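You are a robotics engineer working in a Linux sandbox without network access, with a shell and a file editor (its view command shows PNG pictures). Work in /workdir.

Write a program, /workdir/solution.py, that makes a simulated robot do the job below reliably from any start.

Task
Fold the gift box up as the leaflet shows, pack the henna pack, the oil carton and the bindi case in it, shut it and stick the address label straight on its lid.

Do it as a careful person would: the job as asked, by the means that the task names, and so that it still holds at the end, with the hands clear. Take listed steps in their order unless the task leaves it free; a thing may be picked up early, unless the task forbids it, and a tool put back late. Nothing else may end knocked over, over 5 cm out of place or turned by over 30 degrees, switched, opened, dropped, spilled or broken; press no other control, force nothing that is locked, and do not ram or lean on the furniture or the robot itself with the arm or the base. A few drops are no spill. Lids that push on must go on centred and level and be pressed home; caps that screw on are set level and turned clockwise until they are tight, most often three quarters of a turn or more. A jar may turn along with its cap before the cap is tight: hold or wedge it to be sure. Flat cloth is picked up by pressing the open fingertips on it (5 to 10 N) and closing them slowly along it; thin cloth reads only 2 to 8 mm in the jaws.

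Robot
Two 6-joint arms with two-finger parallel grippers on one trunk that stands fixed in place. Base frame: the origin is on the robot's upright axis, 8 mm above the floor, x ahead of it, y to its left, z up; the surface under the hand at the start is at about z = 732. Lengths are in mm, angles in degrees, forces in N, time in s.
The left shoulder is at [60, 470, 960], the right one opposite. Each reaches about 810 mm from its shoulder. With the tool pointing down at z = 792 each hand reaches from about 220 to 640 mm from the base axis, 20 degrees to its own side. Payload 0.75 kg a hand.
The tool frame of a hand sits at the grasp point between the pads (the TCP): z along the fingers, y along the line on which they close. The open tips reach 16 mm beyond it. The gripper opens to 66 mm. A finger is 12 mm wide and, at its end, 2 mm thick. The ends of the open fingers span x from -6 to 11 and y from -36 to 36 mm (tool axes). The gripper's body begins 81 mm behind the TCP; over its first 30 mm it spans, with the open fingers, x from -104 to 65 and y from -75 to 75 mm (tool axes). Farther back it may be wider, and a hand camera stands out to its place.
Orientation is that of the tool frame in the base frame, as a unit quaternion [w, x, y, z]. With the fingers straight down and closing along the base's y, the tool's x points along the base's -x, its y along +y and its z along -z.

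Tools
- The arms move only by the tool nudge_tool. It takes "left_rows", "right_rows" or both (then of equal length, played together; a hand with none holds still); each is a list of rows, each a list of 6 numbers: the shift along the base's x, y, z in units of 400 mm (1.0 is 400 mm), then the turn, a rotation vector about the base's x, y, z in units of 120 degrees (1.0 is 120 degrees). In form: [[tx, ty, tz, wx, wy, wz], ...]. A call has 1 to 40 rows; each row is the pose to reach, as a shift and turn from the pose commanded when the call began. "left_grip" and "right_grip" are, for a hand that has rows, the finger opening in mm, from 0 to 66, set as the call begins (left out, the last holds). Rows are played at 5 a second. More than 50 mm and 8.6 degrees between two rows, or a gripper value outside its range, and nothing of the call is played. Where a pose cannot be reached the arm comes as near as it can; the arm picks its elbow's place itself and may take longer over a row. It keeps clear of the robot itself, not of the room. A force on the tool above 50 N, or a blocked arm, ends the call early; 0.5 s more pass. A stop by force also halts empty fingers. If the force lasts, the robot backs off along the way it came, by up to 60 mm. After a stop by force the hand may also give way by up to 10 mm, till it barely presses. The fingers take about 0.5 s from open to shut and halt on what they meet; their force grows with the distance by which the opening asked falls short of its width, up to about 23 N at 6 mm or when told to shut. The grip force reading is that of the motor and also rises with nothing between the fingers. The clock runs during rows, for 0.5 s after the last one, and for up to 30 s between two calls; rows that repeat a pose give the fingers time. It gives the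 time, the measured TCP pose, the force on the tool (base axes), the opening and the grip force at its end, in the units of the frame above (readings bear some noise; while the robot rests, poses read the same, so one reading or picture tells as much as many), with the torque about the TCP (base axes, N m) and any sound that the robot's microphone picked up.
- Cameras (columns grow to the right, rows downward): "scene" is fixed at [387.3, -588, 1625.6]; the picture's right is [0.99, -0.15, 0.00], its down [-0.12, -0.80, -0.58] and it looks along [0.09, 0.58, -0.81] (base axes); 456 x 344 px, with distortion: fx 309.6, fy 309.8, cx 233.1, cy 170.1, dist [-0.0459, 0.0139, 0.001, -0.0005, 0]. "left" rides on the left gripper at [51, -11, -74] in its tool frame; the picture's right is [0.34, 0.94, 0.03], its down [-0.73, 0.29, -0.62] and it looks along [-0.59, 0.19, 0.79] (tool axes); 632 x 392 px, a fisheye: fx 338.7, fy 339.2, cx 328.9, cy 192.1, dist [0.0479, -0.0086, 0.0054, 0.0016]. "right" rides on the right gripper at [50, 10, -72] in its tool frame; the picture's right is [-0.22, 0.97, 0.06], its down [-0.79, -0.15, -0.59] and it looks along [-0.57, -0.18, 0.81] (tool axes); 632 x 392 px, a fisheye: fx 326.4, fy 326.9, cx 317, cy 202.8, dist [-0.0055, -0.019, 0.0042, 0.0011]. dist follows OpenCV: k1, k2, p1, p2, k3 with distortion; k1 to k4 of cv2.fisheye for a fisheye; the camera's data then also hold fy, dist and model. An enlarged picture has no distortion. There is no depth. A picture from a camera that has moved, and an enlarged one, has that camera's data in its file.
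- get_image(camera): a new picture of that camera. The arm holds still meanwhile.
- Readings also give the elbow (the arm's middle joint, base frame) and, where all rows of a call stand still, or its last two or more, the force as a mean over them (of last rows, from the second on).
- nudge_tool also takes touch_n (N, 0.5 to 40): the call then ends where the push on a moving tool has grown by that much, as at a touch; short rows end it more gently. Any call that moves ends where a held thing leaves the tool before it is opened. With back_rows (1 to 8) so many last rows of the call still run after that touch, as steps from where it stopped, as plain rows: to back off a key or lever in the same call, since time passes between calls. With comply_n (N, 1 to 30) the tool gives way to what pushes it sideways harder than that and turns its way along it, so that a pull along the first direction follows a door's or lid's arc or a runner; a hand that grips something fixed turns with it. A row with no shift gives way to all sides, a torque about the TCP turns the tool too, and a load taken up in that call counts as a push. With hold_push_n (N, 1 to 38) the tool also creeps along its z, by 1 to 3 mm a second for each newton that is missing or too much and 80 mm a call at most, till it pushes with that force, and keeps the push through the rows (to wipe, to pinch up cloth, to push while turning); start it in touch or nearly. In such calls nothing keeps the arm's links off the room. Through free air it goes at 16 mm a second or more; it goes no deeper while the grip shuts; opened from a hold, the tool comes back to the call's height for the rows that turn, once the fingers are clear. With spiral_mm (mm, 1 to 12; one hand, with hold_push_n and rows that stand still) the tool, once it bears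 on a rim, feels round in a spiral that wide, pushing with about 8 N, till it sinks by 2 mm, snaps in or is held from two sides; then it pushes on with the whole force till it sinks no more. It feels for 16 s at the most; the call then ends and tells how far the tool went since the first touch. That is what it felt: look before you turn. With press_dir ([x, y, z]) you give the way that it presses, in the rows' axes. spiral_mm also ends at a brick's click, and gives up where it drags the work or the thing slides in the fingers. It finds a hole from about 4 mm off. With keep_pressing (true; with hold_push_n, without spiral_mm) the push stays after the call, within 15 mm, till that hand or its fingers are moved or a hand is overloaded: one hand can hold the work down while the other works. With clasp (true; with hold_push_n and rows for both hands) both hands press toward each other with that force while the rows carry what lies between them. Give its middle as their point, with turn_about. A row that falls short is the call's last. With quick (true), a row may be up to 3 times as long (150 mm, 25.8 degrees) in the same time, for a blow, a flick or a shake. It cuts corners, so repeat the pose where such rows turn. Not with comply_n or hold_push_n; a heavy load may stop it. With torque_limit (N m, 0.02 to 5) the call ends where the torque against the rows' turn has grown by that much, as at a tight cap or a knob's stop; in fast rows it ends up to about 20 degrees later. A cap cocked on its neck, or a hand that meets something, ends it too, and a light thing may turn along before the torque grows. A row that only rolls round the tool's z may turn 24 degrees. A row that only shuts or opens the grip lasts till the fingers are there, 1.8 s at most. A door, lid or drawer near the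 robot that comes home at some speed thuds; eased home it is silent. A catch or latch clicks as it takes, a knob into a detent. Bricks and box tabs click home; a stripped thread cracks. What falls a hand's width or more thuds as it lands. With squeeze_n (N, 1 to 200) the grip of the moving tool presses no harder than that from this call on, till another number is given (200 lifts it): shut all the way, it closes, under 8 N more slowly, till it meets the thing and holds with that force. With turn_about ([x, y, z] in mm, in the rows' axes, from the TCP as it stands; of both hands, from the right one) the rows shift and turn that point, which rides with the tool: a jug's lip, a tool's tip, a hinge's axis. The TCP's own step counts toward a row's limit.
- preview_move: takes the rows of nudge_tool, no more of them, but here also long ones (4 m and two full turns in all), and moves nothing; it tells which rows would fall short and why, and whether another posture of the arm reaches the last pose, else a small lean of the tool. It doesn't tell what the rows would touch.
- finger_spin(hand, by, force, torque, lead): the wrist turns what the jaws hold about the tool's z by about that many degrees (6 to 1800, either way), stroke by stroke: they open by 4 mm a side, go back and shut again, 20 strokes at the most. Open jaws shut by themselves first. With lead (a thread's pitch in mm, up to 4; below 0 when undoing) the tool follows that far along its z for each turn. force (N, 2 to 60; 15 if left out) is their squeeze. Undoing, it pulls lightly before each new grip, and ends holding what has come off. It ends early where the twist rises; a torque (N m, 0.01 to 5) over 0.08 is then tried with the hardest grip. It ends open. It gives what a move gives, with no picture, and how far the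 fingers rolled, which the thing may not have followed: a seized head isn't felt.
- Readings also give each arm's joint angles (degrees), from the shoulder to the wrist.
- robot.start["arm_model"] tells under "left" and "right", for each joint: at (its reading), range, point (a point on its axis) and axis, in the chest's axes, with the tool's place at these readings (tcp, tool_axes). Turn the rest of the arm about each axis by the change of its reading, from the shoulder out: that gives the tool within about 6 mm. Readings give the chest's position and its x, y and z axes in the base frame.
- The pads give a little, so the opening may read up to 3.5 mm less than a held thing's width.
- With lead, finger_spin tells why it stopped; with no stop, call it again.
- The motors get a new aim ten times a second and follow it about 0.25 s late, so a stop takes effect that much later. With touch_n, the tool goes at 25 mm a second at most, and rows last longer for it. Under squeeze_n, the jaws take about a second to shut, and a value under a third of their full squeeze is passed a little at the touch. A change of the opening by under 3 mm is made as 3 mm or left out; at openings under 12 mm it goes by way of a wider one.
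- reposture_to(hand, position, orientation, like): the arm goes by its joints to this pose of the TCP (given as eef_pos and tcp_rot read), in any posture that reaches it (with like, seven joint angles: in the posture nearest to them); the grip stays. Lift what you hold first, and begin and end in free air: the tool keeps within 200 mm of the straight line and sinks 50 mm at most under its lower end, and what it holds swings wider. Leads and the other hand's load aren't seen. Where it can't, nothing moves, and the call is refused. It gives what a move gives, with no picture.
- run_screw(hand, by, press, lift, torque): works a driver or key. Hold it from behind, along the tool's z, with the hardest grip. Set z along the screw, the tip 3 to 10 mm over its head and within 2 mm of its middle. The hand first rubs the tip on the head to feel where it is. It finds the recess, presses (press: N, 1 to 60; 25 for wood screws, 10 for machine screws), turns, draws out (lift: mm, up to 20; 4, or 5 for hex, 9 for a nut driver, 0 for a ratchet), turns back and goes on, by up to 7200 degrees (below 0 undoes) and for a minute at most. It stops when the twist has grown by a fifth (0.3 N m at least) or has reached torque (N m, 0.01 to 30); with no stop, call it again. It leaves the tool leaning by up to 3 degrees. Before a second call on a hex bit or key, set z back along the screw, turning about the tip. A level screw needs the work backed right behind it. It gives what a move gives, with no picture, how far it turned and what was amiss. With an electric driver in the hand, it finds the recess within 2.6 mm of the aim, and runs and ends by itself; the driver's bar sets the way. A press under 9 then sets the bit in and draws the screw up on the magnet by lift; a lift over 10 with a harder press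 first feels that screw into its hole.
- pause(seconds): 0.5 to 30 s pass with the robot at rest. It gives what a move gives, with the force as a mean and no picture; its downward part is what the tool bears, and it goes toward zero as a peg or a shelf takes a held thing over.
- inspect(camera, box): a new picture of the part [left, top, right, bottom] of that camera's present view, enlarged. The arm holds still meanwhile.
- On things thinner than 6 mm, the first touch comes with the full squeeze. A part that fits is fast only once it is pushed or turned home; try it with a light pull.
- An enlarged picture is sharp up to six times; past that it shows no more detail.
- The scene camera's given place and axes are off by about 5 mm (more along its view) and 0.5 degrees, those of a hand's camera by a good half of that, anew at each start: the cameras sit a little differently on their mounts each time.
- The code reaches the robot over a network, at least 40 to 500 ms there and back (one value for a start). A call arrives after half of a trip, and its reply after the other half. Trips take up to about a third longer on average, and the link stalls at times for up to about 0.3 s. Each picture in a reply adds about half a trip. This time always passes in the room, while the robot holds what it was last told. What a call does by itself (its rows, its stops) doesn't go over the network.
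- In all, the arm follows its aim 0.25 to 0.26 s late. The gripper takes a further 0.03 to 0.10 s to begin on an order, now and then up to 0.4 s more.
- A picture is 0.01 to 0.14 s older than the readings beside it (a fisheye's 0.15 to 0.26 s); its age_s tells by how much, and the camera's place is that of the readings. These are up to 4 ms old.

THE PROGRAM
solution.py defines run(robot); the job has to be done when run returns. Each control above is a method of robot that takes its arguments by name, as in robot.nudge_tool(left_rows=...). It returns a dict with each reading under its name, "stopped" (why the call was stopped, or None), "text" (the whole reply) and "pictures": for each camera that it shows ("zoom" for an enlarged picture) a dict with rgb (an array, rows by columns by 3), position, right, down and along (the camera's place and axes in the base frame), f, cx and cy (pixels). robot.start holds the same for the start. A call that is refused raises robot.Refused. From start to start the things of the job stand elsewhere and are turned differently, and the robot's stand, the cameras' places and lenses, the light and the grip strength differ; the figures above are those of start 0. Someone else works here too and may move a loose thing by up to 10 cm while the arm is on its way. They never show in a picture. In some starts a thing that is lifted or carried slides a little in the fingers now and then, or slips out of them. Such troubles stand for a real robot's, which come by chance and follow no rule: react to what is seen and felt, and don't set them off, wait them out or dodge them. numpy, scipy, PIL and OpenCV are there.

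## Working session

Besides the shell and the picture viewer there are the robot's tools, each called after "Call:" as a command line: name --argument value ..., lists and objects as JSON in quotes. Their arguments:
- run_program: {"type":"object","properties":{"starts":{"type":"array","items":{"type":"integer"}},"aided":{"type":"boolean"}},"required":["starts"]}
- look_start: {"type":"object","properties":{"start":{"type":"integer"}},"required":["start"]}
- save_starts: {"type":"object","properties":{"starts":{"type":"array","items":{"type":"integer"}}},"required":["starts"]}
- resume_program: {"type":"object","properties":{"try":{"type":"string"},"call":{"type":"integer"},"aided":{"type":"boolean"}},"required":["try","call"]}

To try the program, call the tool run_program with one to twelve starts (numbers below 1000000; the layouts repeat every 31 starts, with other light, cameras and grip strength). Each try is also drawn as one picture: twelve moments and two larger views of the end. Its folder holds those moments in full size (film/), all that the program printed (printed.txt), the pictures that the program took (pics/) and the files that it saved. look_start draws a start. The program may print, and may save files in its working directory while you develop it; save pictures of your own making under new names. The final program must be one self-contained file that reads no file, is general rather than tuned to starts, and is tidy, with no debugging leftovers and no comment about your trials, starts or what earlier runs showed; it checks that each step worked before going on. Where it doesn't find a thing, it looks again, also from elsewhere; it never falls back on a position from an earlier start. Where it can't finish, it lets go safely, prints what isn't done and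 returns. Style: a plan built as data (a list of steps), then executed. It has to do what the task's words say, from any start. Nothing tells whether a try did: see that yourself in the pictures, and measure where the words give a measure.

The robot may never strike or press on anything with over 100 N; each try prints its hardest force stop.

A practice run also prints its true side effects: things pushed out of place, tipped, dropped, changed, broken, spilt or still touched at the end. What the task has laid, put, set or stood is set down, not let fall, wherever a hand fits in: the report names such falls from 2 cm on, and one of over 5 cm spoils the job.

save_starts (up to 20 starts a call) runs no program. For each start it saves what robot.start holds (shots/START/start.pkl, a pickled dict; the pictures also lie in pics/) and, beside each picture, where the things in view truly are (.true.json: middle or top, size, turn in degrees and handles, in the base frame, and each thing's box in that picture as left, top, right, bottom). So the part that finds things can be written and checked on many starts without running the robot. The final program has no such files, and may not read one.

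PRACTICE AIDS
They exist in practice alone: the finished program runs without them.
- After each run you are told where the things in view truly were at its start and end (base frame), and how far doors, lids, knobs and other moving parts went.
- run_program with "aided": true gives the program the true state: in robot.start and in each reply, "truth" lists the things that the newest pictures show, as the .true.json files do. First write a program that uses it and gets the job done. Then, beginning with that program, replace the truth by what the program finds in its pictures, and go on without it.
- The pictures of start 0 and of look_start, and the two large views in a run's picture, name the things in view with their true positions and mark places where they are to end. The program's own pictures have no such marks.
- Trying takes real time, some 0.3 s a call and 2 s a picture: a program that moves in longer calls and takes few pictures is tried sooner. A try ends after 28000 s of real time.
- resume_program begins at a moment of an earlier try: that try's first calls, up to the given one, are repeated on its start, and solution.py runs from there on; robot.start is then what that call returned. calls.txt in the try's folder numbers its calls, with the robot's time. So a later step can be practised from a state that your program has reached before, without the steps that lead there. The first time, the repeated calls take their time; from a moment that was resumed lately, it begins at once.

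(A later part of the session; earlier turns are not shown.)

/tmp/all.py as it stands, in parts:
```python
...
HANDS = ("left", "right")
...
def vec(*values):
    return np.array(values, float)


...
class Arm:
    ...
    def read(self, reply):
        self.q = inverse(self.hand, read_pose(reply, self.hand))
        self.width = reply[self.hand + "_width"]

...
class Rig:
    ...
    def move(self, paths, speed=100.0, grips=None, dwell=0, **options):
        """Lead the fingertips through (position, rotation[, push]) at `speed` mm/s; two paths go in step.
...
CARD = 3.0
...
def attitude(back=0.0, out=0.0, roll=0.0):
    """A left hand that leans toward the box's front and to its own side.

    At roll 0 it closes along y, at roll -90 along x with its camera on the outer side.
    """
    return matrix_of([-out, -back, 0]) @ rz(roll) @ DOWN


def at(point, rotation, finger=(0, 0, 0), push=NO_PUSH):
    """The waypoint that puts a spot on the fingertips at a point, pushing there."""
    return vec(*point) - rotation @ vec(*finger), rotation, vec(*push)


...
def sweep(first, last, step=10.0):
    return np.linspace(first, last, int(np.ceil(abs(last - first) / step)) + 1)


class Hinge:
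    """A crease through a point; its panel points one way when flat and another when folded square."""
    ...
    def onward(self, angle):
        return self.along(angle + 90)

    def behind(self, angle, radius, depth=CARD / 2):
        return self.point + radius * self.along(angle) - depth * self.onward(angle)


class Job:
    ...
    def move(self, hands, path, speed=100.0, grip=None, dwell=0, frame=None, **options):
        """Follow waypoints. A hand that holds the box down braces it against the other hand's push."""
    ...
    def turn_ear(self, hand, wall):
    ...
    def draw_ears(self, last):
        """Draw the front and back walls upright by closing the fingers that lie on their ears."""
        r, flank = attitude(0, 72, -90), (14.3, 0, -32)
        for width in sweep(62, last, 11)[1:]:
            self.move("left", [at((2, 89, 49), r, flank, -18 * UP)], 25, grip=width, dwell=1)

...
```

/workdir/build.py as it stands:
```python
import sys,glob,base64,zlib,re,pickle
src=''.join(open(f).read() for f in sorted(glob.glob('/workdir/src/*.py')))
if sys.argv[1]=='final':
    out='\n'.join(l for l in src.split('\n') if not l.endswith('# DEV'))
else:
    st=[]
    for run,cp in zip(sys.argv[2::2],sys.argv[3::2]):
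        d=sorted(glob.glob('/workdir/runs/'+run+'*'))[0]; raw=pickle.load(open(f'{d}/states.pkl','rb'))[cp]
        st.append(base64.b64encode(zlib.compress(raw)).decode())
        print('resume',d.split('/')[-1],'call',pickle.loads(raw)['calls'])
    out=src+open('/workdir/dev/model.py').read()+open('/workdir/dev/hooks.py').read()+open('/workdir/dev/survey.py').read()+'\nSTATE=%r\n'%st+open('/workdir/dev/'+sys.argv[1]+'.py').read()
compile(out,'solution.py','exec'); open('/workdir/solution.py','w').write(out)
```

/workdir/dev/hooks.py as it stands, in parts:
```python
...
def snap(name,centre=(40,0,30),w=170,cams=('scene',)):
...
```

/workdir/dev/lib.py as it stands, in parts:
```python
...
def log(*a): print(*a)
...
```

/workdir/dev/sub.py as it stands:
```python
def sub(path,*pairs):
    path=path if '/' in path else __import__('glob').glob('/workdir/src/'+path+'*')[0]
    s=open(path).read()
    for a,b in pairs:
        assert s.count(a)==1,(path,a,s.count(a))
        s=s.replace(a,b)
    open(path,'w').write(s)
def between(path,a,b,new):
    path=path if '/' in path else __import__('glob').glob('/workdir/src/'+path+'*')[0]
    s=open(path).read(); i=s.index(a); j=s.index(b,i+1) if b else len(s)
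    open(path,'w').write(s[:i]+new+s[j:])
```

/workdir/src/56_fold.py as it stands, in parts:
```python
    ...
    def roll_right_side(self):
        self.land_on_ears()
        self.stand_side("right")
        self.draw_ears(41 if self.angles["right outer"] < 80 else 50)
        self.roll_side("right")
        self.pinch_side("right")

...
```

```bash
cd /workdir && ./V 079_start0 12 12 190 | head -44
```

```text
#### 12 roll in the right side wall
#267 L [-0 58 69] e[-0.2 0.9 0 ] F[-3 2 2] w40 |  
#268 L [2 56 67] e[1.2 1.5 -0.2] F[-2 2 3] w62 |  
#269 L [2 55 55] e[0.3 0.5 5 ] F[1 1 25] w61 | F=82 B=78 Lbe=92 
#270 R [-3 -195 61] e[-3.2 -2.2 -3.7] F[-0 0 2] w0 |  
#271 R [-3 -125 97] e[2 -1.6 -1.2] F[-2 -5 0] w0 | Lfe=96 Ro=71 Rt=2 Ri=2 
#272 R [-2 -122 94] e[1.2 -0.8 -0.6] F[-3 -4 1] w52 | Ro=85 Rt=4 Ri=3 
#273 L [2 54 53] e[0.7 -0.3 4.9] F[-5 6 28] w50 | F=88 Lfe=98 Lbe=95 
#274 L [2 54 53] e[-0.1 -0.2 2.9] F[-5 5 26] w41 | F=93 Lbe=94 Lo=1 
#275 R [-2 -76 34] e[0.9 1.9 1.1] F[2 2 5] w53 | Lbe=95 Rfe=95 Ro=90 Rt=64 Ri=53 
#276 R [-3 -70 35] e[-0.1 -0.5 -2.3] F[-3 -4 2] w42 | Rt=65 Ri=60 
#277 R [-3 -73 26] e[0.8 0.8 0.9] F[-3 -5 5] w35 | F=92 Rbe=91 Rt=66 Ri=72 
#278 R [-3 -73 11] e[0.5 0.5 0.8] F[-2 -4 4] w34 | Ri=85 
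#279 R [-3 -76 10] e[-0.5 0.7 0.4] F[-3 -6 1] w30 | Rbe=90 Ri=92 
#280 R [-3 -85 12] e[-1.4 -0.1 -1.3] F[5 8 0] w9 | box[372,47,734] Lfe=99 Lbe=96 Rfe=90 Ri=114 
#281 R [-3 -85 12] e[-1.3 -1.6 -0.8] F[2 4 -3] w15 | Rt=64 
#282 R [-3 -85 12] e[-3 0.3 -0.4] F[3 7 -4] w15 | Ri=112 
#283 R [-3 -85 12] e[-3 0.5 -0.3] F[1 6 -1] w8 | Ri=116 
#284 R [-3 -85 12] e[-2.4 -1.4 -1.3] F[2 0 1] w12 | Rt=65 Ri=115 
#285 R [-3 -85 12] e[-2.1 -0.3 -1.5] F[1 1 1] w15 | Lfe=100 Rt=63 Ri=114 
#286 R [-3 -85 12] e[-3 0.8 -0.5] F[3 7 -4] w15 | box[372,46,734] Rt=62 
#287 R [-3 -85 12] e[-2.9 0.7 -0.5] F[3 7 0] w9 | Ri=117 
#288 R [-3 -85 12] e[-2.4 -1.3 0.5] F[-2 -4 2] w12 | box[372,46,735] y0 t1 Lbe=97 Rt=63 
#289 R [-3 -85 12] e[-2 -0.9 0.5] F[-2 -3 -1] w14 | box[372,46,734] t0 Lfe=101 Rt=60 
#290 R [-3 -85 12] e[-3 0.9 -0.9] F[3 6 -4] w14 |  
#291 R [-3 -85 12] e[-3 0.8 -0.9] F[2 8 1] w9 | Ri=119 
#292 R [-3 -85 12] e[-2.7 -1.7 -2.5] F[-2 -5 1] w12 | Rt=61 
#293 R [-3 -85 12] e[-2.6 -0.9 -2.1] F[0 0 -2] w15 | Rt=60 Ri=117 
#294 R [-3 -85 12] e[-3.7 0.9 -0.4] F[2 6 -3] w15 | Ri=116 
#295 R [-3 -85 12] e[-3.4 0.8 -0.4] F[3 7 -1] w9 | Ri=119 
#296 R [-3 -85 12] e[-2.8 -1.4 -0.2] F[-1 -4 1] w12 | box[372,46,735] t1 Rt=61 
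#297 R [-3 -85 12] e[-2.5 -0.2 -0.4] F[-1 -1 -1] w31 | box[372,46,734] t0 Rt=58 Ri=110 
#298 R [-3 -85 66] e[-0.7 -1.1 -0.5] F[3 7 -1] w31 | Ro=88 Rt=54 Ri=89 
  seen [376.  45.] -0.5 err [0.9 0.7] 0.5 Rfe 96/90 Rw 0/-10 Ro 75/52 Rt 58/36 Ri 20/71
CHECK FAILED roll in the right side wall
#309 L [-0 58 69] e[0.2 1.1 -1.6] F[-2 2 3] w40 | F=81 B=81 Lfe=95 Lbe=89 Ro=52 Rt=36 Ri=71 
#310 L [2 56 67] e[1.2 1.1 -0.4] F[-2 1 3] w62 |  
#311 L [2 55 55] e[0.8 -0.4 4.2] F[2 -0 26] w61 | F=82 B=82 Lfe=96 Lbe=91 
#312 L [2 54 53] e[2.1 -0.3 4.5] F[-4 4 27] w51 | F=90 B=86 Lfe=97 Lbe=94 
#313 L [2 54 53] e[1.1 0.1 2.5] F[-4 4 24] w41 | F=93 B=93 Lfe=96 Lo=1 Lw=-4 
#314 R [2 -114 48] e[-1.5 -2 -1.8] F[-0 1 1] w66 | Ro=50 Rt=39 Ri=79 
#315 R [2 -58 58] e[2.5 -7.9 -3.4] F[-5 -12 3] w66 | Lw=-3 Ro=80 Rt=28 Ri=73 
#316 R [-3 -70 35] e[8.3 -0.2 6 ] F[-0 -3 6] w42 | Lw=-2 Ro=90 Rt=30 Ri=84 
#317 R [-3 -73 26] e[4.5 1.2 4.2] F[-1 -3 4] w36 | Rfe=92 Rbe=92 Rt=35 Ri=99 
```

```bash
cd /workdir && cat > dev/roll.py <<'E'
import sys
exec(open('/workdir/dev/lib.py').read())
import re
for d in sorted(glob.glob('runs/'+sys.argv[1]+'*'),key=lambda s:int(s.split('start')[-1])):
    cp={m[0]:int(m[1]) for m in re.findall(r'checkpoint (s\d+) call (\d+)',open(d+'/log.txt').read())}
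    R=pickle.load(open(d+'/rec.pkl','rb'))
    for s,side in ((12,'right'),(15,'left')):
        if 's%d'%s not in cp: continue
        a,b=cp['s%d'%s],cp.get('s%d'%(s+1),cp['s%d'%s]+26); T={}; out=[]
        for r in R:
            T.update({t['name']:t for t in r['o'].get('truth') or []})
            if a<r['call']<=min(b,a+26) and side in r['hands']:
                t,i=(T['gift box %s %s'%(side,k)]['now'] for k in ('wall top','inner wall'))
                if t>20: out.append('%.0f/%.0f%s%s'%(t,i,'(%.0f)'%r['o'][side+'_width'] if r['o'][side+'_width']<13.5 else '','!' if 'click' in r['o']['text'] else ''))
                if 'click' in r['o']['text']: break
        print(d[-7:],side[0],'%.0fN'%max(r['o'][side+'_gripper_force'] for r in R),' '.join(out))
E
python3 dev/roll.py 079
```

```text
_start0 r 24N 64/53 65/60 66/72 66/85 66/92 66/114(9) 64/114 64/112 64/116(8) 65/115(12) 63/114 62/114 62/117(9) 63/117(12) 60/117 60/117 60/119(9) 61/119(12)
_start2 r 33N 66/56 67/58 72/69 72/80 71/87 70/90 66/114(9) 65/112 65/112 66/114(8) 82/99(10)!
_start2 l 34N 98/18 98/24 98/37 98/37 98/49 98/56 67/113(9) 73/100 73/100 74/106(8) 86/94(10)!
_start6 r 22N 67/51 68/56 71/67 71/79 69/88 65/115(9) 64/112 64/115 64/116(9) 66/114(11) 64/114 63/114 63/116(9) 65/115(11) 64/113 62/113 63/116(9) 65/114(12)
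_start9 r 27N 67/53 71/54 73/65 73/68 74/77 74/84 66/114(9) 66/112 66/112 66/114(9) 74/107(10) 73/106 73/106 72/108(9) 82/99(11)!
_start9 l 26N 98/21 98/23 98/37 98/39 98/51 98/59 69/111(9) 71/103 71/103 73/107(8) 88/93(10)!
start13 r 34N 68/51 70/55 75/64 76/66 79/72 77/81 67/113(9) 66/111 66/111 67/113(8) 83/98(11)!
start13 l 33N 90/28 92/32 98/40 98/53 98/60 68/112(9) 70/108 70/108 74/106(8) 84/96(10)!
start16 r 34N 75/45 81/44 93/45 98/51 98/59 67/113(9) 70/106 71/104 69/111(8) 87/94(11)!
start16 l 34N 96/21 98/21 99/36 98/51 85/72 68/112(9) 72/102 73/100 71/109(8) 82/98(9)!
start17 r 34N 99/14 99/19 99/34 99/38 99/49 99/57 70/110(9) 72/102 72/102 72/109(8) 75/105(8) 76/103 76/103
start17 l 34N 99/16 99/22 98/38 98/42 98/52 98/60 68/112(9) 72/101 72/100 73/107(8) 81/100(10)!
```

```bash
cd /workdir && cat > /tmp/a.py <<'E'
import sys,re
exec(open('/workdir/dev/lib.py').read())
for d in sorted(glob.glob('runs/079*'),key=lambda s:int(s.split('start')[-1])):
    cp={m[0]:int(m[1]) for m in re.findall(r'checkpoint (s\d+) call (\d+)',open(d+'/log.txt').read())}
    if 's12' not in cp: continue
    R=pickle.load(open(d+'/rec.pkl','rb')); out=[]
    for r in R:
        if r['call']-cp['s12'] in (2,8,9,12,14):
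            T={t['name'][9:]:t for t in r['o'].get('truth') or []}
            f=lambda k:'%.0f'%T[k]['now'] if k in T else '-'
            g=lambda k:'%.0f'%(T[k]['foot_top_z'][1]-T['']['foot_top_z'][0]) if k in T and '' in T and 'foot_top_z' in T[k] else '-'
            out.append('F%s B%s e%s,%s z%s,%s t%s w%.0f'%(f('front wall'),f('back wall'),f('right front ear'),f('right back ear'),g('right front ear'),g('right back ear'),f('right wall top'),r['o']['left_width']))
    print(d[-7:],' | '.join(out))
E
python3 /tmp/a.py
```

```text
_start0 F81 B77 e-,- z-,- t1 w62 | F93 B- e-,- z-,- t4 w41 | F- B- e95,90 z-,- t64 w42 | F92 B- e95,91 z-,- t66 w42 | F92 B- e90,90 z-,- t66 w42
_start2 F78 B77 e-,- z-,- t1 w62 | F- B89 e-,- z-,- t4 w40 | F- B- e93,92 z-,- t66 w41 | F92 B- e93,92 z-,- t72 w41 | F90 B- e89,89 z-,- t70 w40
_start6 F81 B76 e-,- z-,- t1 w62 | F93 B90 e-,- z-,- t4 w40 | F- B- e92,91 z-,- t67 w40 | F92 B- e92,91 z-,- t71 w40 | F92 B- e90,90 z-,- t65 w41
_start9 F82 B77 e-,- z-,- t1 w62 | F92 B90 e-,- z-,- t4 w40 | F- B- e96,90 z-,- t67 w40 | F92 B- e96,90 z-,- t73 w40 | F92 B- e94,90 z-,- t74 w40
start13 F81 B77 e-,- z-,- t1 w62 | F93 B91 e-,- z-,- t4 w41 | F92 B91 e93,91 z-,- t68 w42 | F92 B92 e93,91 z-,- t76 w41 | F92 B92 e89,89 z-,- t77 w41
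start16 F81 B77 e-,- z-,- t1 w62 | F93 B91 e-,- z-,- t4 w40 | F- B- e93,92 z-,- t75 w41 | F92 B- e93,92 z-,- t98 w41 | F- B91 e90,90 z-,- t67 w41
start17 F79 B77 e-,- z-,- t1 w62 | F91 B89 e-,- z-,- t4 w40 | F- B- e98,90 z-,- t99 w40 | F91 B- e96,90 z-,- t99 w41 | F91 B- e95,90 z-,- t99 w40
```

```bash
cd /workdir && python3 - <<'E'
exec(open('/workdir/dev/sub.py').read())
sub('56',("self.draw_ears(41 if","self.draw_ears(45 if"))
E
./V 079_start1 3 8 175 | grep -v "^  survey\|^Trace\|^  File\|^    \|^  set\|^== " | cut -c1-175 | head -60
```

```text
#### 3 make room to fold
  seen [398. 102.] 28.0 err [-0.7  0.3] -0.1 
  place [405.   100.   744.44] 4 cost 18 now 102
#76 L [30 125 13] e[-0 1.4 0.1] F[0 -1 1] w0 R [30 -125 13] e[1.3 0.4 2.8] F[0 1 2] w0 | box[400,96,744] y27 t0 
#77 L [30 125 4] e[-0 1.4 -1 ] F[1 -0 12] w0 R [30 -125 4] e[-0.4 0.5 0.2] F[-1 -0 10] w0 |  
#78 L [83 97 4] e[2.4 -1.2 1.4] F[1 -4 -3] w0 R [-19 -131 4] e[1.5 0.7 1.3] F[2 0 -2] w0 | box[409,87,744] y15 
#79 L [83 97 76] e[1.6 1.5 -1.1] F[0 -0 -3] w0 R [-19 -131 76] e[0.4 0.7 -2.1] F[0 -0 -3] w0 |  
  seen [407.  94.] 15.4 err [-0.9  1.2] -0.1 
  place [405.   100.   744.44] 4 cost 18 now 57
CHECK FAILED make room to fold
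  seen [407.  93.] 15.5 err [-1.   0.6] -0.0 
  place [405.   100.   744.44] 4 cost 18 now 58
#96 L [30 125 13] e[-0.4 0.1 0 ] F[-0 -1 2] w0 R [30 -125 13] e[0.8 -0.5 0.4] F[1 1 2] w0 |  
#97 L [30 125 4] e[-0.9 0.7 -0.8] F[-0 1 12] w0 R [30 -125 4] e[0.3 -0.3 0.1] F[-4 -4 13] w0 |  
#98 L [54 124 4] e[2 0.7 2.7] F[0 -0 -2] w0 R [5 -121 4] e[0.8 2.5 3.4] F[-1 -1 -2] w0 | y11 
#99 L [54 124 76] e[0.7 2.3 -2.4] F[-1 -1 -3] w0 R [5 -121 76] e[-0.8 1.7 -1.7] F[0 0 -3] w0 |  
  seen [407.  93.] 11.8 err [-0.6 -0.1] -0.1 
  place [405.   100.   744.44] 4 cost 18 now 45
CHECK FAILED make room to fold
  seen [407.  93.] 11.8 err [-0.5 -0.1] -0.1 
  place [405.   100.   744.44] 4 cost 18 now 45
#116 L [109 104 10] e[-0.1 0.4 -0.1] F[-2 2 2] w0 R [109 -104 11] e[0.9 0.5 1.8] F[-6 -3 2] w0 |  
#117 L [105 88 1] e[3.9 15.4 -0.9] F[-10 14 10] w0 R [105 -88 2] e[6 -14.5 -0 ] F[-13 -11 13] w0 |  
#118 L [116 81 0] e[4.5 2 1 ] F[4 -2 -2] w0 R [92 -94 2] e[3.5 -3.8 0.9] F[1 0 -2] w0 | box[408,92,744] y5 
#119 L [116 81 72] e[3.1 2.8 -2.3] F[1 -1 -3] w0 R [92 -94 74] e[-0.6 1 -3.4] F[-0 -1 -2] w0 |  
  seen [406.  99.] 5.3 err [-1.  1.] -0.1 
  place [405.   100.   744.44] 4 cost 18 now 22
#### 4 raise the front wall
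#130 R [29 -3 19] e[-1.2 2.8 0.3] F[-6 -6 3] w40 |  
#131 R [29 -3 10] e[-0.7 1.9 -0.5] F[8 6 28] w40 |  
#132 L [-75 20 16] e[-1.7 2.2 -1.8] F[1 -1 2] w66 R [29 -3 10] e[-0.8 2 -0.4] F[8 7 28] w40 |  
#133 L [-75 20 8] e[-2.6 2.2 -0.5] F[-2 4 16] w65 R [29 -3 10] e[-0.8 2 -0.5] F[10 8 28] w40 |  
#134 L [-71 20 7] e[1.9 1.8 2.1] F[-17 5 -1] w66 R [29 -3 10] e[-0.8 1.1 -0.3] F[11 -0 30] w40 | y4 
#135 L [-69 20 7] e[-0.5 1.7 0.9] F[-17 5 -0] w66 R [29 -3 10] e[-0.8 1 -0.3] F[18 6 26] w40 |  
#136 L [-39 20 56] e[-8.7 1.9 -5.6] F[-13 5 8] w66 R [29 -3 10] e[-0.9 1.4 -0.4] F[9 5 22] w40 | F=55 
  miss [-8.67  2.35 -4.98]
#137 L [-65 20 54] e[0.5 0.1 -0.3] F[3 -4 -2] w66 R [29 -3 10] e[-1 1.6 -0.1] F[9 11 18] w40 | F=26 
  seen [407.  98.] 5.0 err [-0.5  0.4] -0.1 F 25/26
#### 5 crease the front wall
#148 R [45 -63 19] e[-0.6 -0.7 -1.2] F[-5 -4 3] w66 |  
#149 R [45 -63 10] e[-0.1 -0.7 0.1] F[2 3 27] w66 |  
#150 L [-81 24 44] e[-0.5 -1.4 -0.9] F[0 -0 1] w66 R [45 -63 10] e[0 -0.7 -0 ] F[3 4 29] w66 |  
#151 L [14 25 34] e[-0.5 -1.1 1.9] F[-6 4 8] w66 R [45 -63 10] e[0 -0.6 -0.1] F[-3 -1 27] w66 | F=136 Lfe=-2 Rfe=-2 
#153 L [-47 38 83] e[-0.5 -0.1 0.4] F[3 -4 -2] w66 R [45 -63 10] e[-0.1 -0.6 -0.2] F[-4 -1 27] w66 | F=82 
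  seen [407.  98.] 5.0 err [0.1 0.3] 0.1 F 82/82
#### 6 raise the back wall
#163 R [14 -3 19] e[-2.6 -0.1 -0.4] F[-5 -6 2] w60 |  
#164 R [14 -3 10] e[-1.5 0.1 -0.1] F[1 2 32] w60 |  
#165 L [223 44 18] e[-0.3 1 0 ] F[-0 0 1] w66 R [14 -3 10] e[-1.5 0.1 -0.1] F[0 1 34] w60 |  
#166 L [223 44 10] e[-0.7 1.5 -1.2] F[0 -0 8] w65 R [14 -3 10] e[-1.4 0.1 -0.1] F[2 2 31] w60 |  
#167 L [223 40 9] e[-1.6 -2.2 1.8] F[3 3 -0] w66 R [14 -3 10] e[-1.6 -0.3 -0.3] F[-3 -6 27] w60 |  
#168 L [223 37 9] e[-1.4 0.3 -0.1] F[-4 9 0] w66 R [14 -3 10] e[-1.6 -0.3 -0.4] F[-1 -6 30] w60 |  
#169 L [190 37 109] e[0.7 0.2 -4.1] F[7 -1 -4] w66 R [14 -3 10] e[-1.6 -0.2 -0.2] F[-3 -4 28] w60 | B=29 lid=11 
  miss [ 0.61  0.28 -3.85]
#170 L [221 43 17] e[0.7 0.1 1.5] F[-6 3 2] w66 R [14 -3 10] e[-1.5 -0.3 -0.1] F[2 3 33] w60 | B=7 lid=-2 
#171 R [14 -3 40] e[-0.3 1.5 -2 ] F[6 7 -4] w60 | box[409,92,750] t6 
#172 R [-9 -64 20] e[2.2 -0.9 -0.1] F[-4 -3 3] w26 |  
#173 R [-9 -64 11] e[1.4 -2.2 -0.4] F[5 4 34] w26 | box[408,92,744] t0 
#174 L [221 35 17] e[1.6 -0.1 5 ] F[-6 11 2] w66 R [-9 -64 11] e[-7.7 5.2 -0.6] F[0 -1 30] w26 | box[409,92,744] y3 B=8 
#175 L [-55 55 135] e[3.3 -0.3 3.3] F[8 -6 -2] w66 R [-9 -64 11] e[-3.3 1.6 -0.2] F[-3 1 31] w25 | B=110 Rw=-24 
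```

```bash
cd /workdir && cat V; sed -i 's|runs/${1}\*|runs/${1}*|' V; f=runs/079_start1/log.txt; grep -E "^####|^  seen|^  place|^CHECK|^  miss" $f | sed -n '4,30p' | cut -c1-110; awk '/^#### 8/{p=1} p' $f | head -12 | cut -c1-200
```

```text
#!/bin/bash
# verbose log of steps a..b of a run: ./V 067_start4 11 12
cd /workdir; D=$(ls -d runs/${1}* | tail -1); awk -v a=$2 -v b=${3:-$2} '/^####/{s=$2} s>=a&&s<=b' $D/log.txt | grep -v "^  File\|^    \|  survey\|^$" | sed "s/\['stops so far[^']*'\]//" | cut -c1-${4:-190}
#### 3 make room to fold
  seen [387.  36.] -3.2 err [-0.5  0.5] -0.0 
  place [381.   -55.   744.26] 0 cost 4 now 32
  seen [391. -26.] -4.4 err [-0.9 -0.8] -0.1 
  place [381.   -55.   744.26] 0 cost 4 now 24
CHECK FAILED make room to fold
  seen [392. -26.] -4.3 err [-0.6 -0.7] -0.1 
  place [381.   -55.   744.26] 0 cost 4 now 25
  seen [391. -31.] -3.9 err [-0.7 -0.5] 0.1 
  place [381.   -55.   744.26] 0 cost 4 now 21
CHECK FAILED make room to fold
  seen [392. -30.] -3.9 err [-0.6 -0.3] 0.1 
  place [381.   -55.   744.26] 0 cost 4 now 22
  seen [388. -31.] -4.3 err [-1.1 -0.3] -0.0 
  place [381.   -55.   744.26] 0 cost 4 now 14
#### 4 raise the front wall
  miss [17.25 13.9  -8.9 ]
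  seen [388. -31.] -4.2 err [-0.6 -0.6] 0.1 F -0/0
CHECK FAILED raise the front wall
  miss [16.75 15.   -9.6 ]
  seen [388. -31.] -4.0 err [-0.3 -0.5] 0.1 F 1/0
CHECK FAILED raise the front wall
  miss [-11.53   1.04  -7.37]
  seen [388. -32.] -3.9 err [-0.3 -0.7] -0.0 F 23/23
#### 5 crease the front wall
  seen [388. -32.] -3.8 err [-0.3 -0.6] 0.0 F 81/81
#### 6 raise the back wall
#### 8 fold in the left ears
#235 R [-0 -102 18] e[-0.7 -1.1 -0.8] F[-3 -2 1] w60 | box[387,-32,745] lid=1 Rbe=-1 
#236 R [-0 -102 9] e[-0.6 -1.4 -0.1] F[0 0 30] w60 |  
#237 L [80 116 17] e[-1.7 -2.3 -0.7] F[-6 4 2] w0 R [-0 -102 9] e[-0.6 -1.4 -0.2] F[-1 -0 31] w60 |  
#238 L [24 76 24] e[3.9 3 -0 ] F[-4 4 2] w0 R [-0 -102 9] e[-0.6 -1.4 -0.1] F[1 -1 31] w60 | Lbe=108 Rbe=-2 
#239 L [24 158 44] e[0.8 0.1 -0 ] F[4 -3 -4] w0 R [-0 -102 9] e[-0.6 -1.4 -0.1] F[1 -0 32] w60 | Lbe=56 
#240 L [-79 116 18] e[-0.7 0.7 -1.2] F[-3 3 1] w0 R [-0 -102 9] e[-0.6 -1.4 -0.2] F[1 1 32] w60 |  
#241 L [-23 76 23] e[2.1 27.3 -2.5] F[3 -2 -0] w0 R [-0 -102 9] e[3.9 -6.7 0.3] F[-2 -5 6] w60 | box[395,-38,747] y-6 t1 Lfe=37 Lo=-6 Lt=4 Rfe=-9 Rbe=-1 Ro=1 ['stops so far: 1, the hardest at 53 N', '
TROUBLE Traceback (most recent call last):
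  File "solution.py", line 1735, in carry_out
    step.action()
    ~~~~~~~~~~~^^
```

```bash
cd /workdir && sed -i 's#D=$(ls -d runs/${1}\* | tail -1)#D=$(ls -d runs/${1}* | head -1)#' V && f=runs/079_start1/log.txt; grep "checkpoint s8" $f | cut -c1-200; awk '/^#### 7/{p=1} /^#### 8/{p=0} p' $f | grep seen | cut -c1-160; cat > /tmp/a.py <<'E'
exec(open('/workdir/dev/lib.py').read())
R=pickle.load(open('runs/079_start1/rec.pkl','rb'))
for r in R:
    if r['call'] in (239,240,241):
        print(r['call'],r['o']['stopped'],{t['name'][9:]:t.get('now',t.get('foot_top_z')) for t in r['o']['truth'] if t['name'].startswith('gift box')}, r['arms']['left']['q'])
E
python3 /tmp/a.py; ./V 079_start1 4 4 150 | grep -v "^==" | sed 's/ R \[.*|/ |/' | head -32
```

```text
== checkpoint s8 call 234 t 561 cpu 19 box[387, -32, 745] y-3 t0 F=81? B=81? lid=1? Lbe=-1? Lw=-10 Rbe=-1
  seen [390. -31.] -3.0 err [-0.4 -0.1] 0.0 B 79/81 Lw 0/-10
239 None {'': [743.0, 746.0], 'inside': None, 'right outer wall': 0.0, 'right wall top': 0.3, 'right front ear': -0.9, 'left inner wall': 0.6, 'right back ear': -1.5, 'right inner wall': -0.0, 'left wall top': -0.6, 'left back ear': 56.3, 'left outer wall': -0.1, 'left lid wing': -10.5} [  26.16   36.66  104.95   76.13   45.8  -128.82]
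240 None {'': [743.0, 746.0], 'inside': None, 'right outer wall': 0.0, 'left front ear': -0.9, 'right wall top': 0.3, 'right front ear': -0.9, 'right back ear': -1.5, 'right inner wall': -0.0, 'left outer wall': -0.1, 'left wall top': -0.6, 'left inner wall': 0.6, 'right lid wing': 0.0} [ 49.6   30.57 107.97  28.32  30.59 -68.34]
241 stopped in row 11 (left hand): the force on the tool passed its limit at 53 N (the readings are from after the stop); the commanded pose is now the measured one {'': [743.0, 751.0], 'inside': None, 'left front ear': 37.2, 'right outer wall': 1.4, 'right wall top': 0.3, 'left outer wall': -6.1, 'right front ear': -9.2, 'left wall top': 3.7, 'right back ear': -1.4, 'right inner wall': -0.0, 'left inner wall': 0.9, 'left back ear': 56.3} [  39.41   36.62  103.14   63.     34.25 -107.54]
#### 4 raise the front wall
#130 L [29 3 19] e[0.4 -1 -0.8] F[-4 3 3] w40 |  
#131 L [29 3 10] e[0.5 -0.4 0.2] F[4 -6 29] w40 |  
#132 L [29 3 10] e[0.6 -0.4 0.2] F[4 -4 29] w40 |  
#133 L [29 3 10] e[0.6 -0.4 0.2] F[3 -4 31] w40 |  
#134 L [29 3 10] e[0.6 0 0.1] F[17 -6 27] w40 |  
  set [-3.01  3.27 -0.01]
#135 L [29 3 10] e[0.1 -0.1 0.2] F[4 -1 22] w40 |  
  miss [17.25 13.9  -8.9 ]
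#136 L [29 3 10] e[0.1 -0.3 0.2] F[0 -2 23] w40 |  
  seen [388. -31.] -4.2 err [-0.6 -0.6] 0.1 F -0/0
CHECK FAILED raise the front wall
#147 L [29 3 19] e[-0.4 -0.2 0.5] F[-4 4 3] w40 |  
#148 L [29 3 10] e[0.1 0.1 0.3] F[5 -2 29] w40 |  
#149 L [29 3 10] e[0.1 0.1 0.3] F[4 -2 29] w40 |  
#150 L [29 3 10] e[0.1 0.1 0.3] F[4 -3 31] w40 |  
#151 L [29 3 10] e[0.2 0.4 0.1] F[14 -3 30] w40 |  
  set [-3.53  3.28 -0.08]
#152 L [29 3 10] e[-0.2 0.3 0.2] F[8 -2 23] w40 |  
  miss [16.75 15.   -9.6 ]
#153 L [29 3 10] e[-0.2 0.2 0.3] F[-1 0 22] w40 |  
  seen [388. -31.] -4.0 err [-0.3 -0.5] 0.1 F 1/0
CHECK FAILED raise the front wall
#164 L [29 3 19] e[0.6 -0.5 0.4] F[-4 3 2] w40 |  
#165 L [29 3 10] e[0 -0.6 0.3] F[5 -4 30] w40 |  
#166 L [29 3 10] e[0 -0.6 0.2] F[5 -2 32] w40 |  
#167 L [29 3 10] e[0 -0.7 0.2] F[5 -3 32] w40 |  
#168 L [29 3 10] e[-0 -0.3 0.3] F[17 -4 27] w40 |  
  set [0.34 0.77 0.63]
#169 L [29 3 10] e[-0 -0.4 0.2] F[3 -3 21] w40 | F=50 
  miss [-11.53   1.04  -7.37]
#170 L [29 3 10] e[-0.1 -0.5 0.3] F[3 -2 21] w40 | F=23 
```

```bash
cd /workdir && cat > dev/e64.py <<'E'
def experiment(job):
    self=job; hand,wall='left','front'
    upright, angle = Hinge((51.6, 85, CARD / 2), (1, 0, 0)), self.angles[wall]
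    log(angle)
    m = vec(-1, 1, 1)
    hinge = Hinge(m * upright.behind(angle, 17, 0), (0, 1, 0), m * upright.onward(angle))
    def spot(a, radius=32, effort=0.0, shift=(0, 0, 0)):
        r = attitude(0, np.interp(a, (0, 115), (20, 40)), -90)
        return at(hinge.behind(a, radius, 5) + shift, r, push=effort * hinge.onward(a))
    for i,a in enumerate(sweep(0,115,15)[:6]):
        self.move(hand,[spot(a,effort=1.7)],70)
        snap('a%d'%a,(-40,100,20),70,('scene',)+(('left',) if i in(1,3) else ()))
E
python3 build.py e64 079_start1 240
```

```text
resume 079_start1 call 240
```

Call:
resume_program --try "079_start1" --call 240 --aided true

```text
start 1: the program ran to its end; ended at 587 s after 14 calls; force stops 0; side effects: bk box left front ear is still touched; bk box right side is still touched; bk box right front ear is still touched; picture: runs/080_start1/film.png
truly, at the start (base frame, mm): gift box middle [384.0, 35.0, 745.0], turned -93.0 degrees; henna pack middle [612.0, 349.0, 759.0], turned 135.0 degrees; gift box inside top [388.0, 34.0, 746.0], turned -93.0 degrees; oil carton middle [575.0, 295.0, 761.0], turned 101.0 degrees; bindi case middle [511.0, 272.0, 759.0], turned 57.0 degrees; address label middle [411.0, -401.0, 818.0], turned -70.0 degrees; gift box left inner wall middle [394.0, 208.0, 745.0], turned to -0.0 degrees (shut 90.0, open 0.0); gift box left wall top middle [392.0, 179.0, 745.0], turned to -0.0 degrees (shut 90.0, open 0.0); gift box left outer wall middle [390.0, 149.0, 745.0], turned to -0.0 degrees (shut 90.0, open 0.0); gift box left front ear middle [313.0, 146.0, 745.0], turned to -0.0 degrees (shut 90.0, open 0.0); gift box right front ear middle [301.0, -68.0, 745.0], turned to -0.0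 degrees (shut 90.0, open 0.0); gift box left back ear middle [466.0, 137.0, 745.0], turned to 0.0 degrees (shut 90.0, open 0.0); gift box right outer wall middle [377.0, -80.0, 745.0], turned to -0.0 degrees (shut 90.0, open 0.0); gift box right wall top middle [376.0, -110.0, 745.0], turned to -0.0 degrees (shut 90.0, open 0.0); gift box front wall middle [306.0, 39.0, 745.0], turned to 0.0 degrees (shut 90.0, open 0.0); gift box right inner wall middle [374.0, -139.0, 745.0], turned to -0.0 degrees (shut 90.0, open 0.0)
truly, at the end (base frame, mm): gift box middle [387.0, -32.0, 748.0], turned -93.0 degrees; henna pack middle [612.0, 349.0, 759.0], turned 135.0 degrees; gift box inside top [391.0, -33.0, 749.0], turned -93.0 degrees; oil carton middle [575.0, 295.0, 761.0], turned 101.0 degrees; bindi case middle [511.0, 272.0, 759.0], turned 57.0 degrees; address label middle [411.0, -401.0, 818.0], turned -70.0 degrees; gift box left front ear middle [361.0, 73.0, 772.0], turned to 31.0 degrees (shut 90.0, open 0.0); gift box right outer wall middle [380.0, -147.0, 745.0], turned to 2.1 degrees (shut 90.0, open 0.0); gift box right wall top middle [379.0, -177.0, 745.0], turned to 0.3 degrees (shut 90.0, open 0.0); gift box left outer wall middle [394.0, 82.0, 748.0], turned to -9.4 degrees (shut 90.0, open 0.0); gift box right front ear middle [329.0, -135.0, 771.0], turned to -23.5 degrees (shut 90.0, open 0.0); gift box left wall top middle [396.0, 112.0, 745.0], turned to 7.3 degrees (shut 90.0, open 0.0); gift box right back ear middle [438.0, -144.0, 768.0], turned to -1.4 degrees (shut 90.0, open 0.0); gift box right inner wall middle [377.0, -206.0, 745.0], turned to -0.0 degrees (shut 90.0, open 0.0); gift box left inner wall middle [398.0, 141.0, 745.0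], turned to 0.6 degrees (shut 90.0, open 0.0); gift box left back ear middle [432.0, 61.0, 780.0], turned to 56.3 degrees (shut 90.0, open 0.0)
truly, parts that move: gift box left inner wall turns from 90 (shut) to 0 (open) degrees: -0 at the start, -0 to 0.8 on the way, 0.6 at the end; gift box left wall top turns from 90 (shut) to 0 (open) degrees: -0 at the start, -0.7 to 7.3 on the way, 7.3 at the end; gift box left outer wall turns from 90 (shut) to 0 (open) degrees: -0 at the start, -9.4 to 0.3 on the way, -9.4 at the end; gift box left front ear turns from 90 (shut) to 0 (open) degrees: -0 at the start, -4.7 to 31 on the way, 31 at the end; gift box right front ear turns from 90 (shut) to 0 (open) degrees: -0 at the start, -23.5 to -0 on the way, -23.5 at the end; gift box left back ear turns from 90 (shut) to 0 (open) degrees: 0 at the start, -5.8 to 108.1 on the way, 56.3 at the end; gift box right outer wall turns from 90 (shut) to 0 (open) degrees: -0 at the start, -0 to 2.1 on the way, 2.1 at the end; gift box right wall top turns from 90 (shut) to 0 (open) degrees: -0 at the start, -0 to 0.3 on the way, 0.3 at the end
```

```bash
cd /workdir && ./L 080 30 210 | grep -v "^  snap\|^  File\|^    " | sed 's/ R \[[^|]*F/ RF/' | cut -c1-170
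```

```text
runs/080_start1
15:46
81.1999490305754
#241 L [-59 117 18] e[0.4 -0.9 0.2] F[-4 3 2] w0 RF[3 -1 33] w60 | box[387,-32,745] y-3 t0 F=81 B=81 lid=1 Lfe=10 Lbe=56 Lw=-10 Rbe=-2 
#243 L [-51 117 19] e[-0.8 -1.9 -0.3] F[-1 1 1] w0 RF[1 -1 33] w60 | Lfe=16 Rfe=-4 Rbe=-1 
#246 L [-43 115 20] e[-0.7 -2.1 0.2] F[-4 3 2] w0 RF[-1 -2 30] w60 | Lfe=28 
#248 L [-36 112 21] e[-2.3 -0.5 -0.1] F[-8 7 6] w0 RF[-0 -5 31] w60 | box[387,-32,746] t1 Lfe=29 Lo=-4 Lt=3 Rfe=-13 Ro=1 
#251 L [-30 106 22] e[-4.8 3.2 -0.4] F[-13 13 11] w0 RF[2 -3 29] w60 | box[387,-32,747] t2 Lfe=30 Lo=-8 Lt=6 Rfe=-21 Ro=2 
#253 L [-26 100 23] e[-7.5 8.7 -1.3] F[-19 23 18] w0 RF[-1 -5 29] w60 | box[387,-32,748] Lfe=31 Lo=-9 Lt=7 Rfe=-24 
END box[387, -32, 748] y-3 t2 F=81? B=81? lid=1? Lfe=31 Lbe=56 Lo=-9 Lt=7 Lw=-10? Rfe=-24 Rbe=-1 Ro=2
```

View /workdir/pics/m.png

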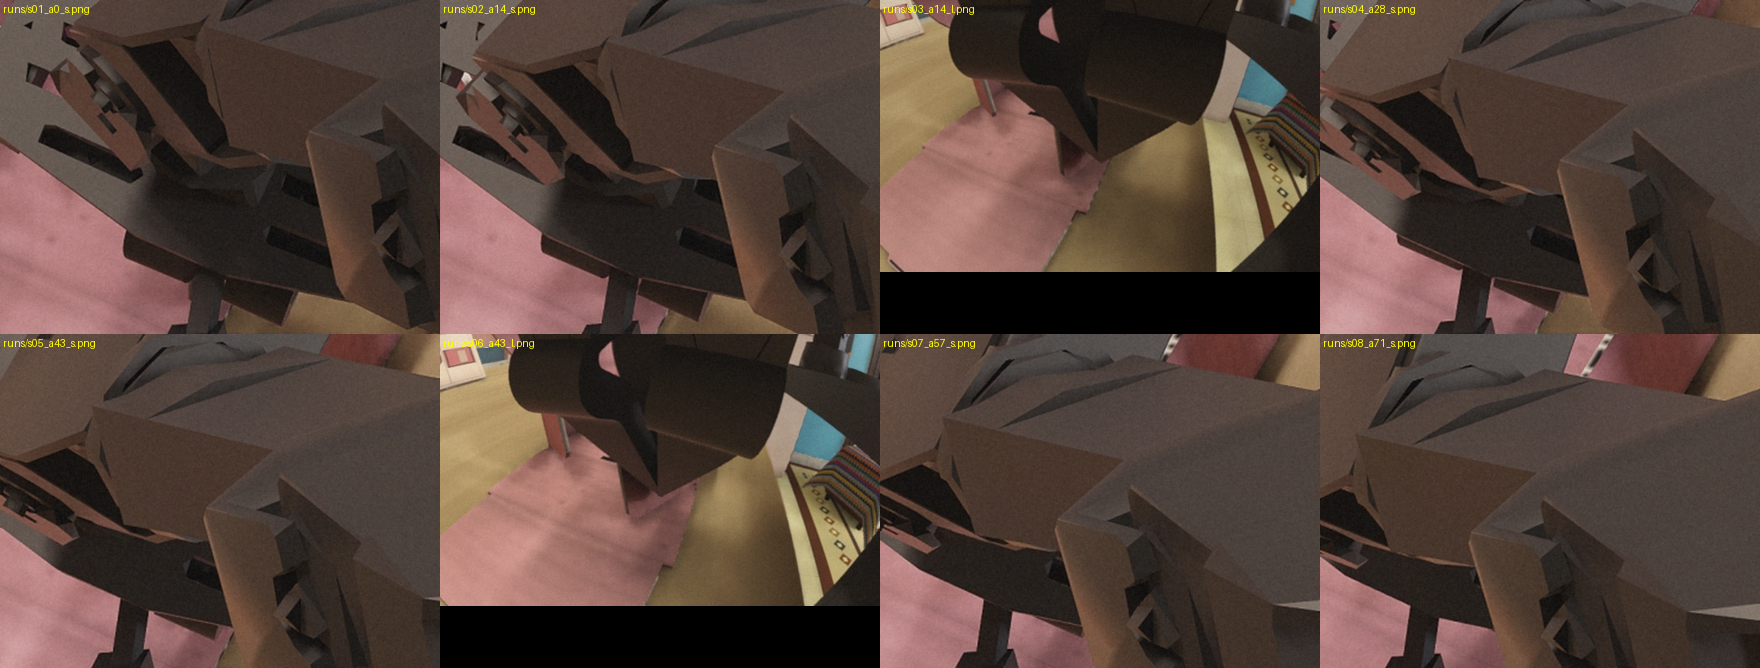

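```bash
cd /workdir && python3 - <<'E'
exec(open('/workdir/dev/sub.py').read())
between('56',"    def turn_ear(","    def land_on_ears",'''    def turn_ear(self, hand, wall):
        """The fingertips spiral inward and upward, so that their friction lifts the ear off the side strip."""
        upright, angle = Hinge((51.6, 85, CARD / 2), (1, 0, 0)), self.angles[wall]
        m = vec(1 if wall == "back" else -1, 1, 1)

        def spot(a, effort=0.0, shift=(0, 0, 0)):
            hinge = Hinge(m * upright.behind(angle, np.interp(a, (0, 55), (12, 20)), 0), (0, 1, 0), m * upright.onward(angle))
            r = attitude(0, np.interp(a, (45, 115), (35, 55) if wall == "back" else (28, 40)), -90)
            return at(hinge.behind(a, np.interp(a, (-32, 0, 55), (42, 38, 31)), 5) + shift, r, push=effort * hinge.onward(a))

        self.move(hand, [spot(-32, shift=(0, y, z)) for y, z in ((35, 35), (0, 7))], 150, grip=0)
        self.move(hand, [spot(-15)] + [spot(a, effort=1.7) for a in sweep(0, 115, 15)], 70, dwell=5)
        self.move(hand, [spot(85), spot(85, shift=(0, 65, 20))], 120)

''')
E
cat > dev/pry.py <<'E'
import sys,re,glob
for d in sorted(glob.glob('/workdir/runs/'+sys.argv[1]+'*'),key=lambda s:int(s.split('start')[-1])):
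    t=open(d+'/log.txt').read()
    for s in sys.argv[2:]:
        m=re.search(r'#### %s .*?(?=####|\Z)'%s,t,re.S)
        if not m: continue
        out=[]
        for l in m.group().split('\n'):
            if l.startswith(('  set','  miss')): out.append(l.split()[0][0]+str([round(float(x),1) for x in l[l.index('[')+1:-1].split()]).replace(' ',''))
            if l.startswith('  seen'): out.append(re.search(r' [FB] \S+',l).group()+' ||')
            if 'stopped' in l: out.append('STOP')
        print(d[-7:],s,' '.join(out))
E
python3 dev/pry.py 079 4; ./V 079_start1 4 4 250 | grep -E "^#(13[2-5]|16[6-9])" | sed 's/ L \[[^R]*R / R /'; ./V 079_start2 4 4 250 | head -9 | tail -6| sed 's/ L \[[^R]*R / R /' | cut -c1-160
```

```text
_start0 4 s[0.9,0.4,0.2] s[-0.5,0.4,-0.0] m[-8.9,1.5,-6.2]  F 27/26 ||
_start1 4 s[-3.0,3.3,-0.0] m[17.2,13.9,-8.9]  F -0/0 || s[-3.5,3.3,-0.1] m[16.8,15.0,-9.6]  F 1/0 || s[0.3,0.8,0.6] m[-11.5,1.0,-7.4]  F 23/23 ||
_start2 4 STOP  F -2/0 || s[3.4,2.0,1.2] s[-0.6,2.1,0.8] m[-8.8,2.0,-4.4]  F 26/26 ||
_start6 4 s[1.0,-0.4,-0.3] s[-0.5,-0.3,-0.5] m[-6.1,0.9,-4.5]  F 27/28 ||
_start9 4 s[1.9,0.9,0.5] s[-0.5,1.0,0.6] m[-9.8,1.4,-6.0]  F 25/25 ||
start13 4 s[1.6,1.1,0.5] s[-0.5,1.1,0.1] m[-5.0,1.7,-2.9]  F 29/29 ||
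start16 4 s[1.0,0.1,0.6] s[-0.3,0.2,0.3] m[-5.0,0.7,-4.3]  F 28/28 ||
start17 4 s[1.9,1.9,2.0] s[-0.5,2.0,1.0] m[-8.7,2.4,-5.0]  F 25/26 ||
#132 R [-75 -20 16] e[0.2 0.1 1.2] F[1 1 3] w66 |  
#133 R [-75 -20 8] e[-2.7 -4.1 -7 ] F[1 1 2] w66 |  
#134 R [-71 -20 1] e[-3 -3.1 -0.3] F[-20 -9 6] w66 |  
#135 R [-42 -20 50] e[17.5 -14.9 -9 ] F[-3 -2 -0] w66 |  
#166 R [-75 -20 16] e[0.7 -0.5 0.1] F[1 1 1] w66 |  
#167 R [-75 -20 8] e[0.1 -0.3 -0.2] F[2 -0 9] w65 |  
#168 R [-71 -20 8] e[0.3 -0.7 0.6] F[-14 0 -2] w66 |  
#169 R [-42 -20 56] e[-11.5 -0.6 -8.1] F[-12 -4 5] w66 | F=50 
#90 R [-75 -20 16] e[-0.7 1.4 -0.4] F[2 1 1] w66 |  
#91 R [-75 -20 8] e[-1.6 0.7 -1.3] F[0 1 12] w66 |  
#92 R [-71 -20 7] e[2.4 0.3 0.8] F[1 1 1] w66 | box[382,-47,734] y-7 ['stops so far: 1, the hardest at 50 N', 'stopped in row 7 (left hand): the force on the to
TROUBLE Traceback (most recent call last):
<run_path>.Failed: a hand ran into something
#93 L [31 6 12] e[-2.2 -0.9 -2.1] F[6 -4 -4] w40 |  
```

```bash
cd /workdir && cat > /tmp/a.py <<'E'
exec(open('/workdir/dev/lib.py').read())
R=pickle.load(open('runs/079_start1/rec.pkl','rb'))
for r in R:
    if r['call'] in (132,133,134,135,149,150,166,167,168):
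        print(r['call'],np.delete(r['o']['right_joint angles'],2),r['arms']['right']['q'].round(1),r['arms']['right']['heading'].round(0),r['o']['right_ft_torque'])
for d in glob.glob('runs/079*'):
    R=pickle.load(open(d+'/rec.pkl','rb'))
    print(d[-7:],[(r['call'],h[0]) for r in R for h in HANDS if np.abs(np.delete(r['o'][h+'_joint angles'],2)-r['arms'][h]['q']).max()>6][:20])
E
python3 /tmp/a.py; ./V 079_start2 4 4 330 | sed -n '2,6p' | cut -c1-100
```

```text
132 [ 60.4  33.3 102.3  -4.3  26.9 -21.1] [ 60.3  33.1 102.4  -4.1  27.  -21.2] [ 1.  1.  1. -1. -1.  1.] [-0.06, 0.05, 0.03]
133 [ 60.4  35.1 102.7  -4.   25.8 -21.1] [ 60.4  34.9 102.9  -4.   25.6 -21. ] [ 1.  1.  1. -1.  1.  1.] [0.06, -0.04, -0.02]
134 [ 60.1  35.3 102.2  -4.2  25.8 -21.6] [ 60.   35.2 102.3  -3.9  25.8 -21.9] [-1. -1. -1. -1. -1. -0.] [0.19, 0.68, 0.24]
135 [ 54.1  32.2  98.   -2.3  33.2 -27.2] [ 54.1  32.1  98.   -2.5  33.2 -27.1] [-1.  0. -1.  1.  1. -1.] [0.01, -0.03, -0.04]
149 [ 60.3  33.3 102.3  -4.4  27.  -21.1] [ 60.3  33.2 102.4  -4.3  27.  -21.3] [ 1.  1.  1. -1. -1.  1.] [-0.05, 0.04, -0.01]
150 [ 60.3  35.1 102.7  -4.5  25.9 -21.1] [ 60.3  35.  102.7  -4.5  25.9 -21. ] [ 1.  1.  1. -1.  1.  1.] [0.07, -0.01, 0.01]
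166 [ 60.2  33.3 102.5  -4.2  26.8 -21.5] [ 60.1  33.2 102.7  -4.1  26.6 -21.6] [ 1.  1.  1. -1. -1.  1.] [-0.05, 0.05, 0.02]
167 [ 60.2  34.4 102.5  -4.2  25.7 -21.3] [ 60.2  34.3 102.5  -4.1  25.8 -21.5] [ 1.  1.  1. -1.  1.  1.] [0.07, 0.14, 0.02]
168 [ 59.6  34.6 101.9  -3.2  26.2 -23.3] [ 59.6  34.4 102.1  -3.2  26.  -23.2] [-1. -1. -1. -1. -1. -0.] [-0.13, 0.46, 0.01]
_start1 []
start13 []
start17 []
start16 []
_start0 []
_start9 []
_start2 []
_start6 []
#88 L [29 3 19] e[0.5 -0.7 -0.4] F[-5 5 3] w40 |  
#89 L [29 3 10] e[1.5 -0 -1.8] F[7 -3 30] w40 |  
#90 L [29 3 10] e[1.6 0.1 -1.8] F[8 -6 28] w40 R [-75 -20 16] e[-0.7 1.4 -0.4] F[2 1 1] w66 |  
#91 L [29 3 10] e[1.6 0.1 -1.8] F[8 -5 29] w40 R [-75 -20 8] e[-1.6 0.7 -1.3] F[0 1 12] w66 |  
#92 L [29 3 10] e[1.6 1.1 -0.6] F[-3 2 1] w40 R [-71 -20 7] e[2.4 0.3 0.8] F[1 1 1] w66 | box[382,-4
```

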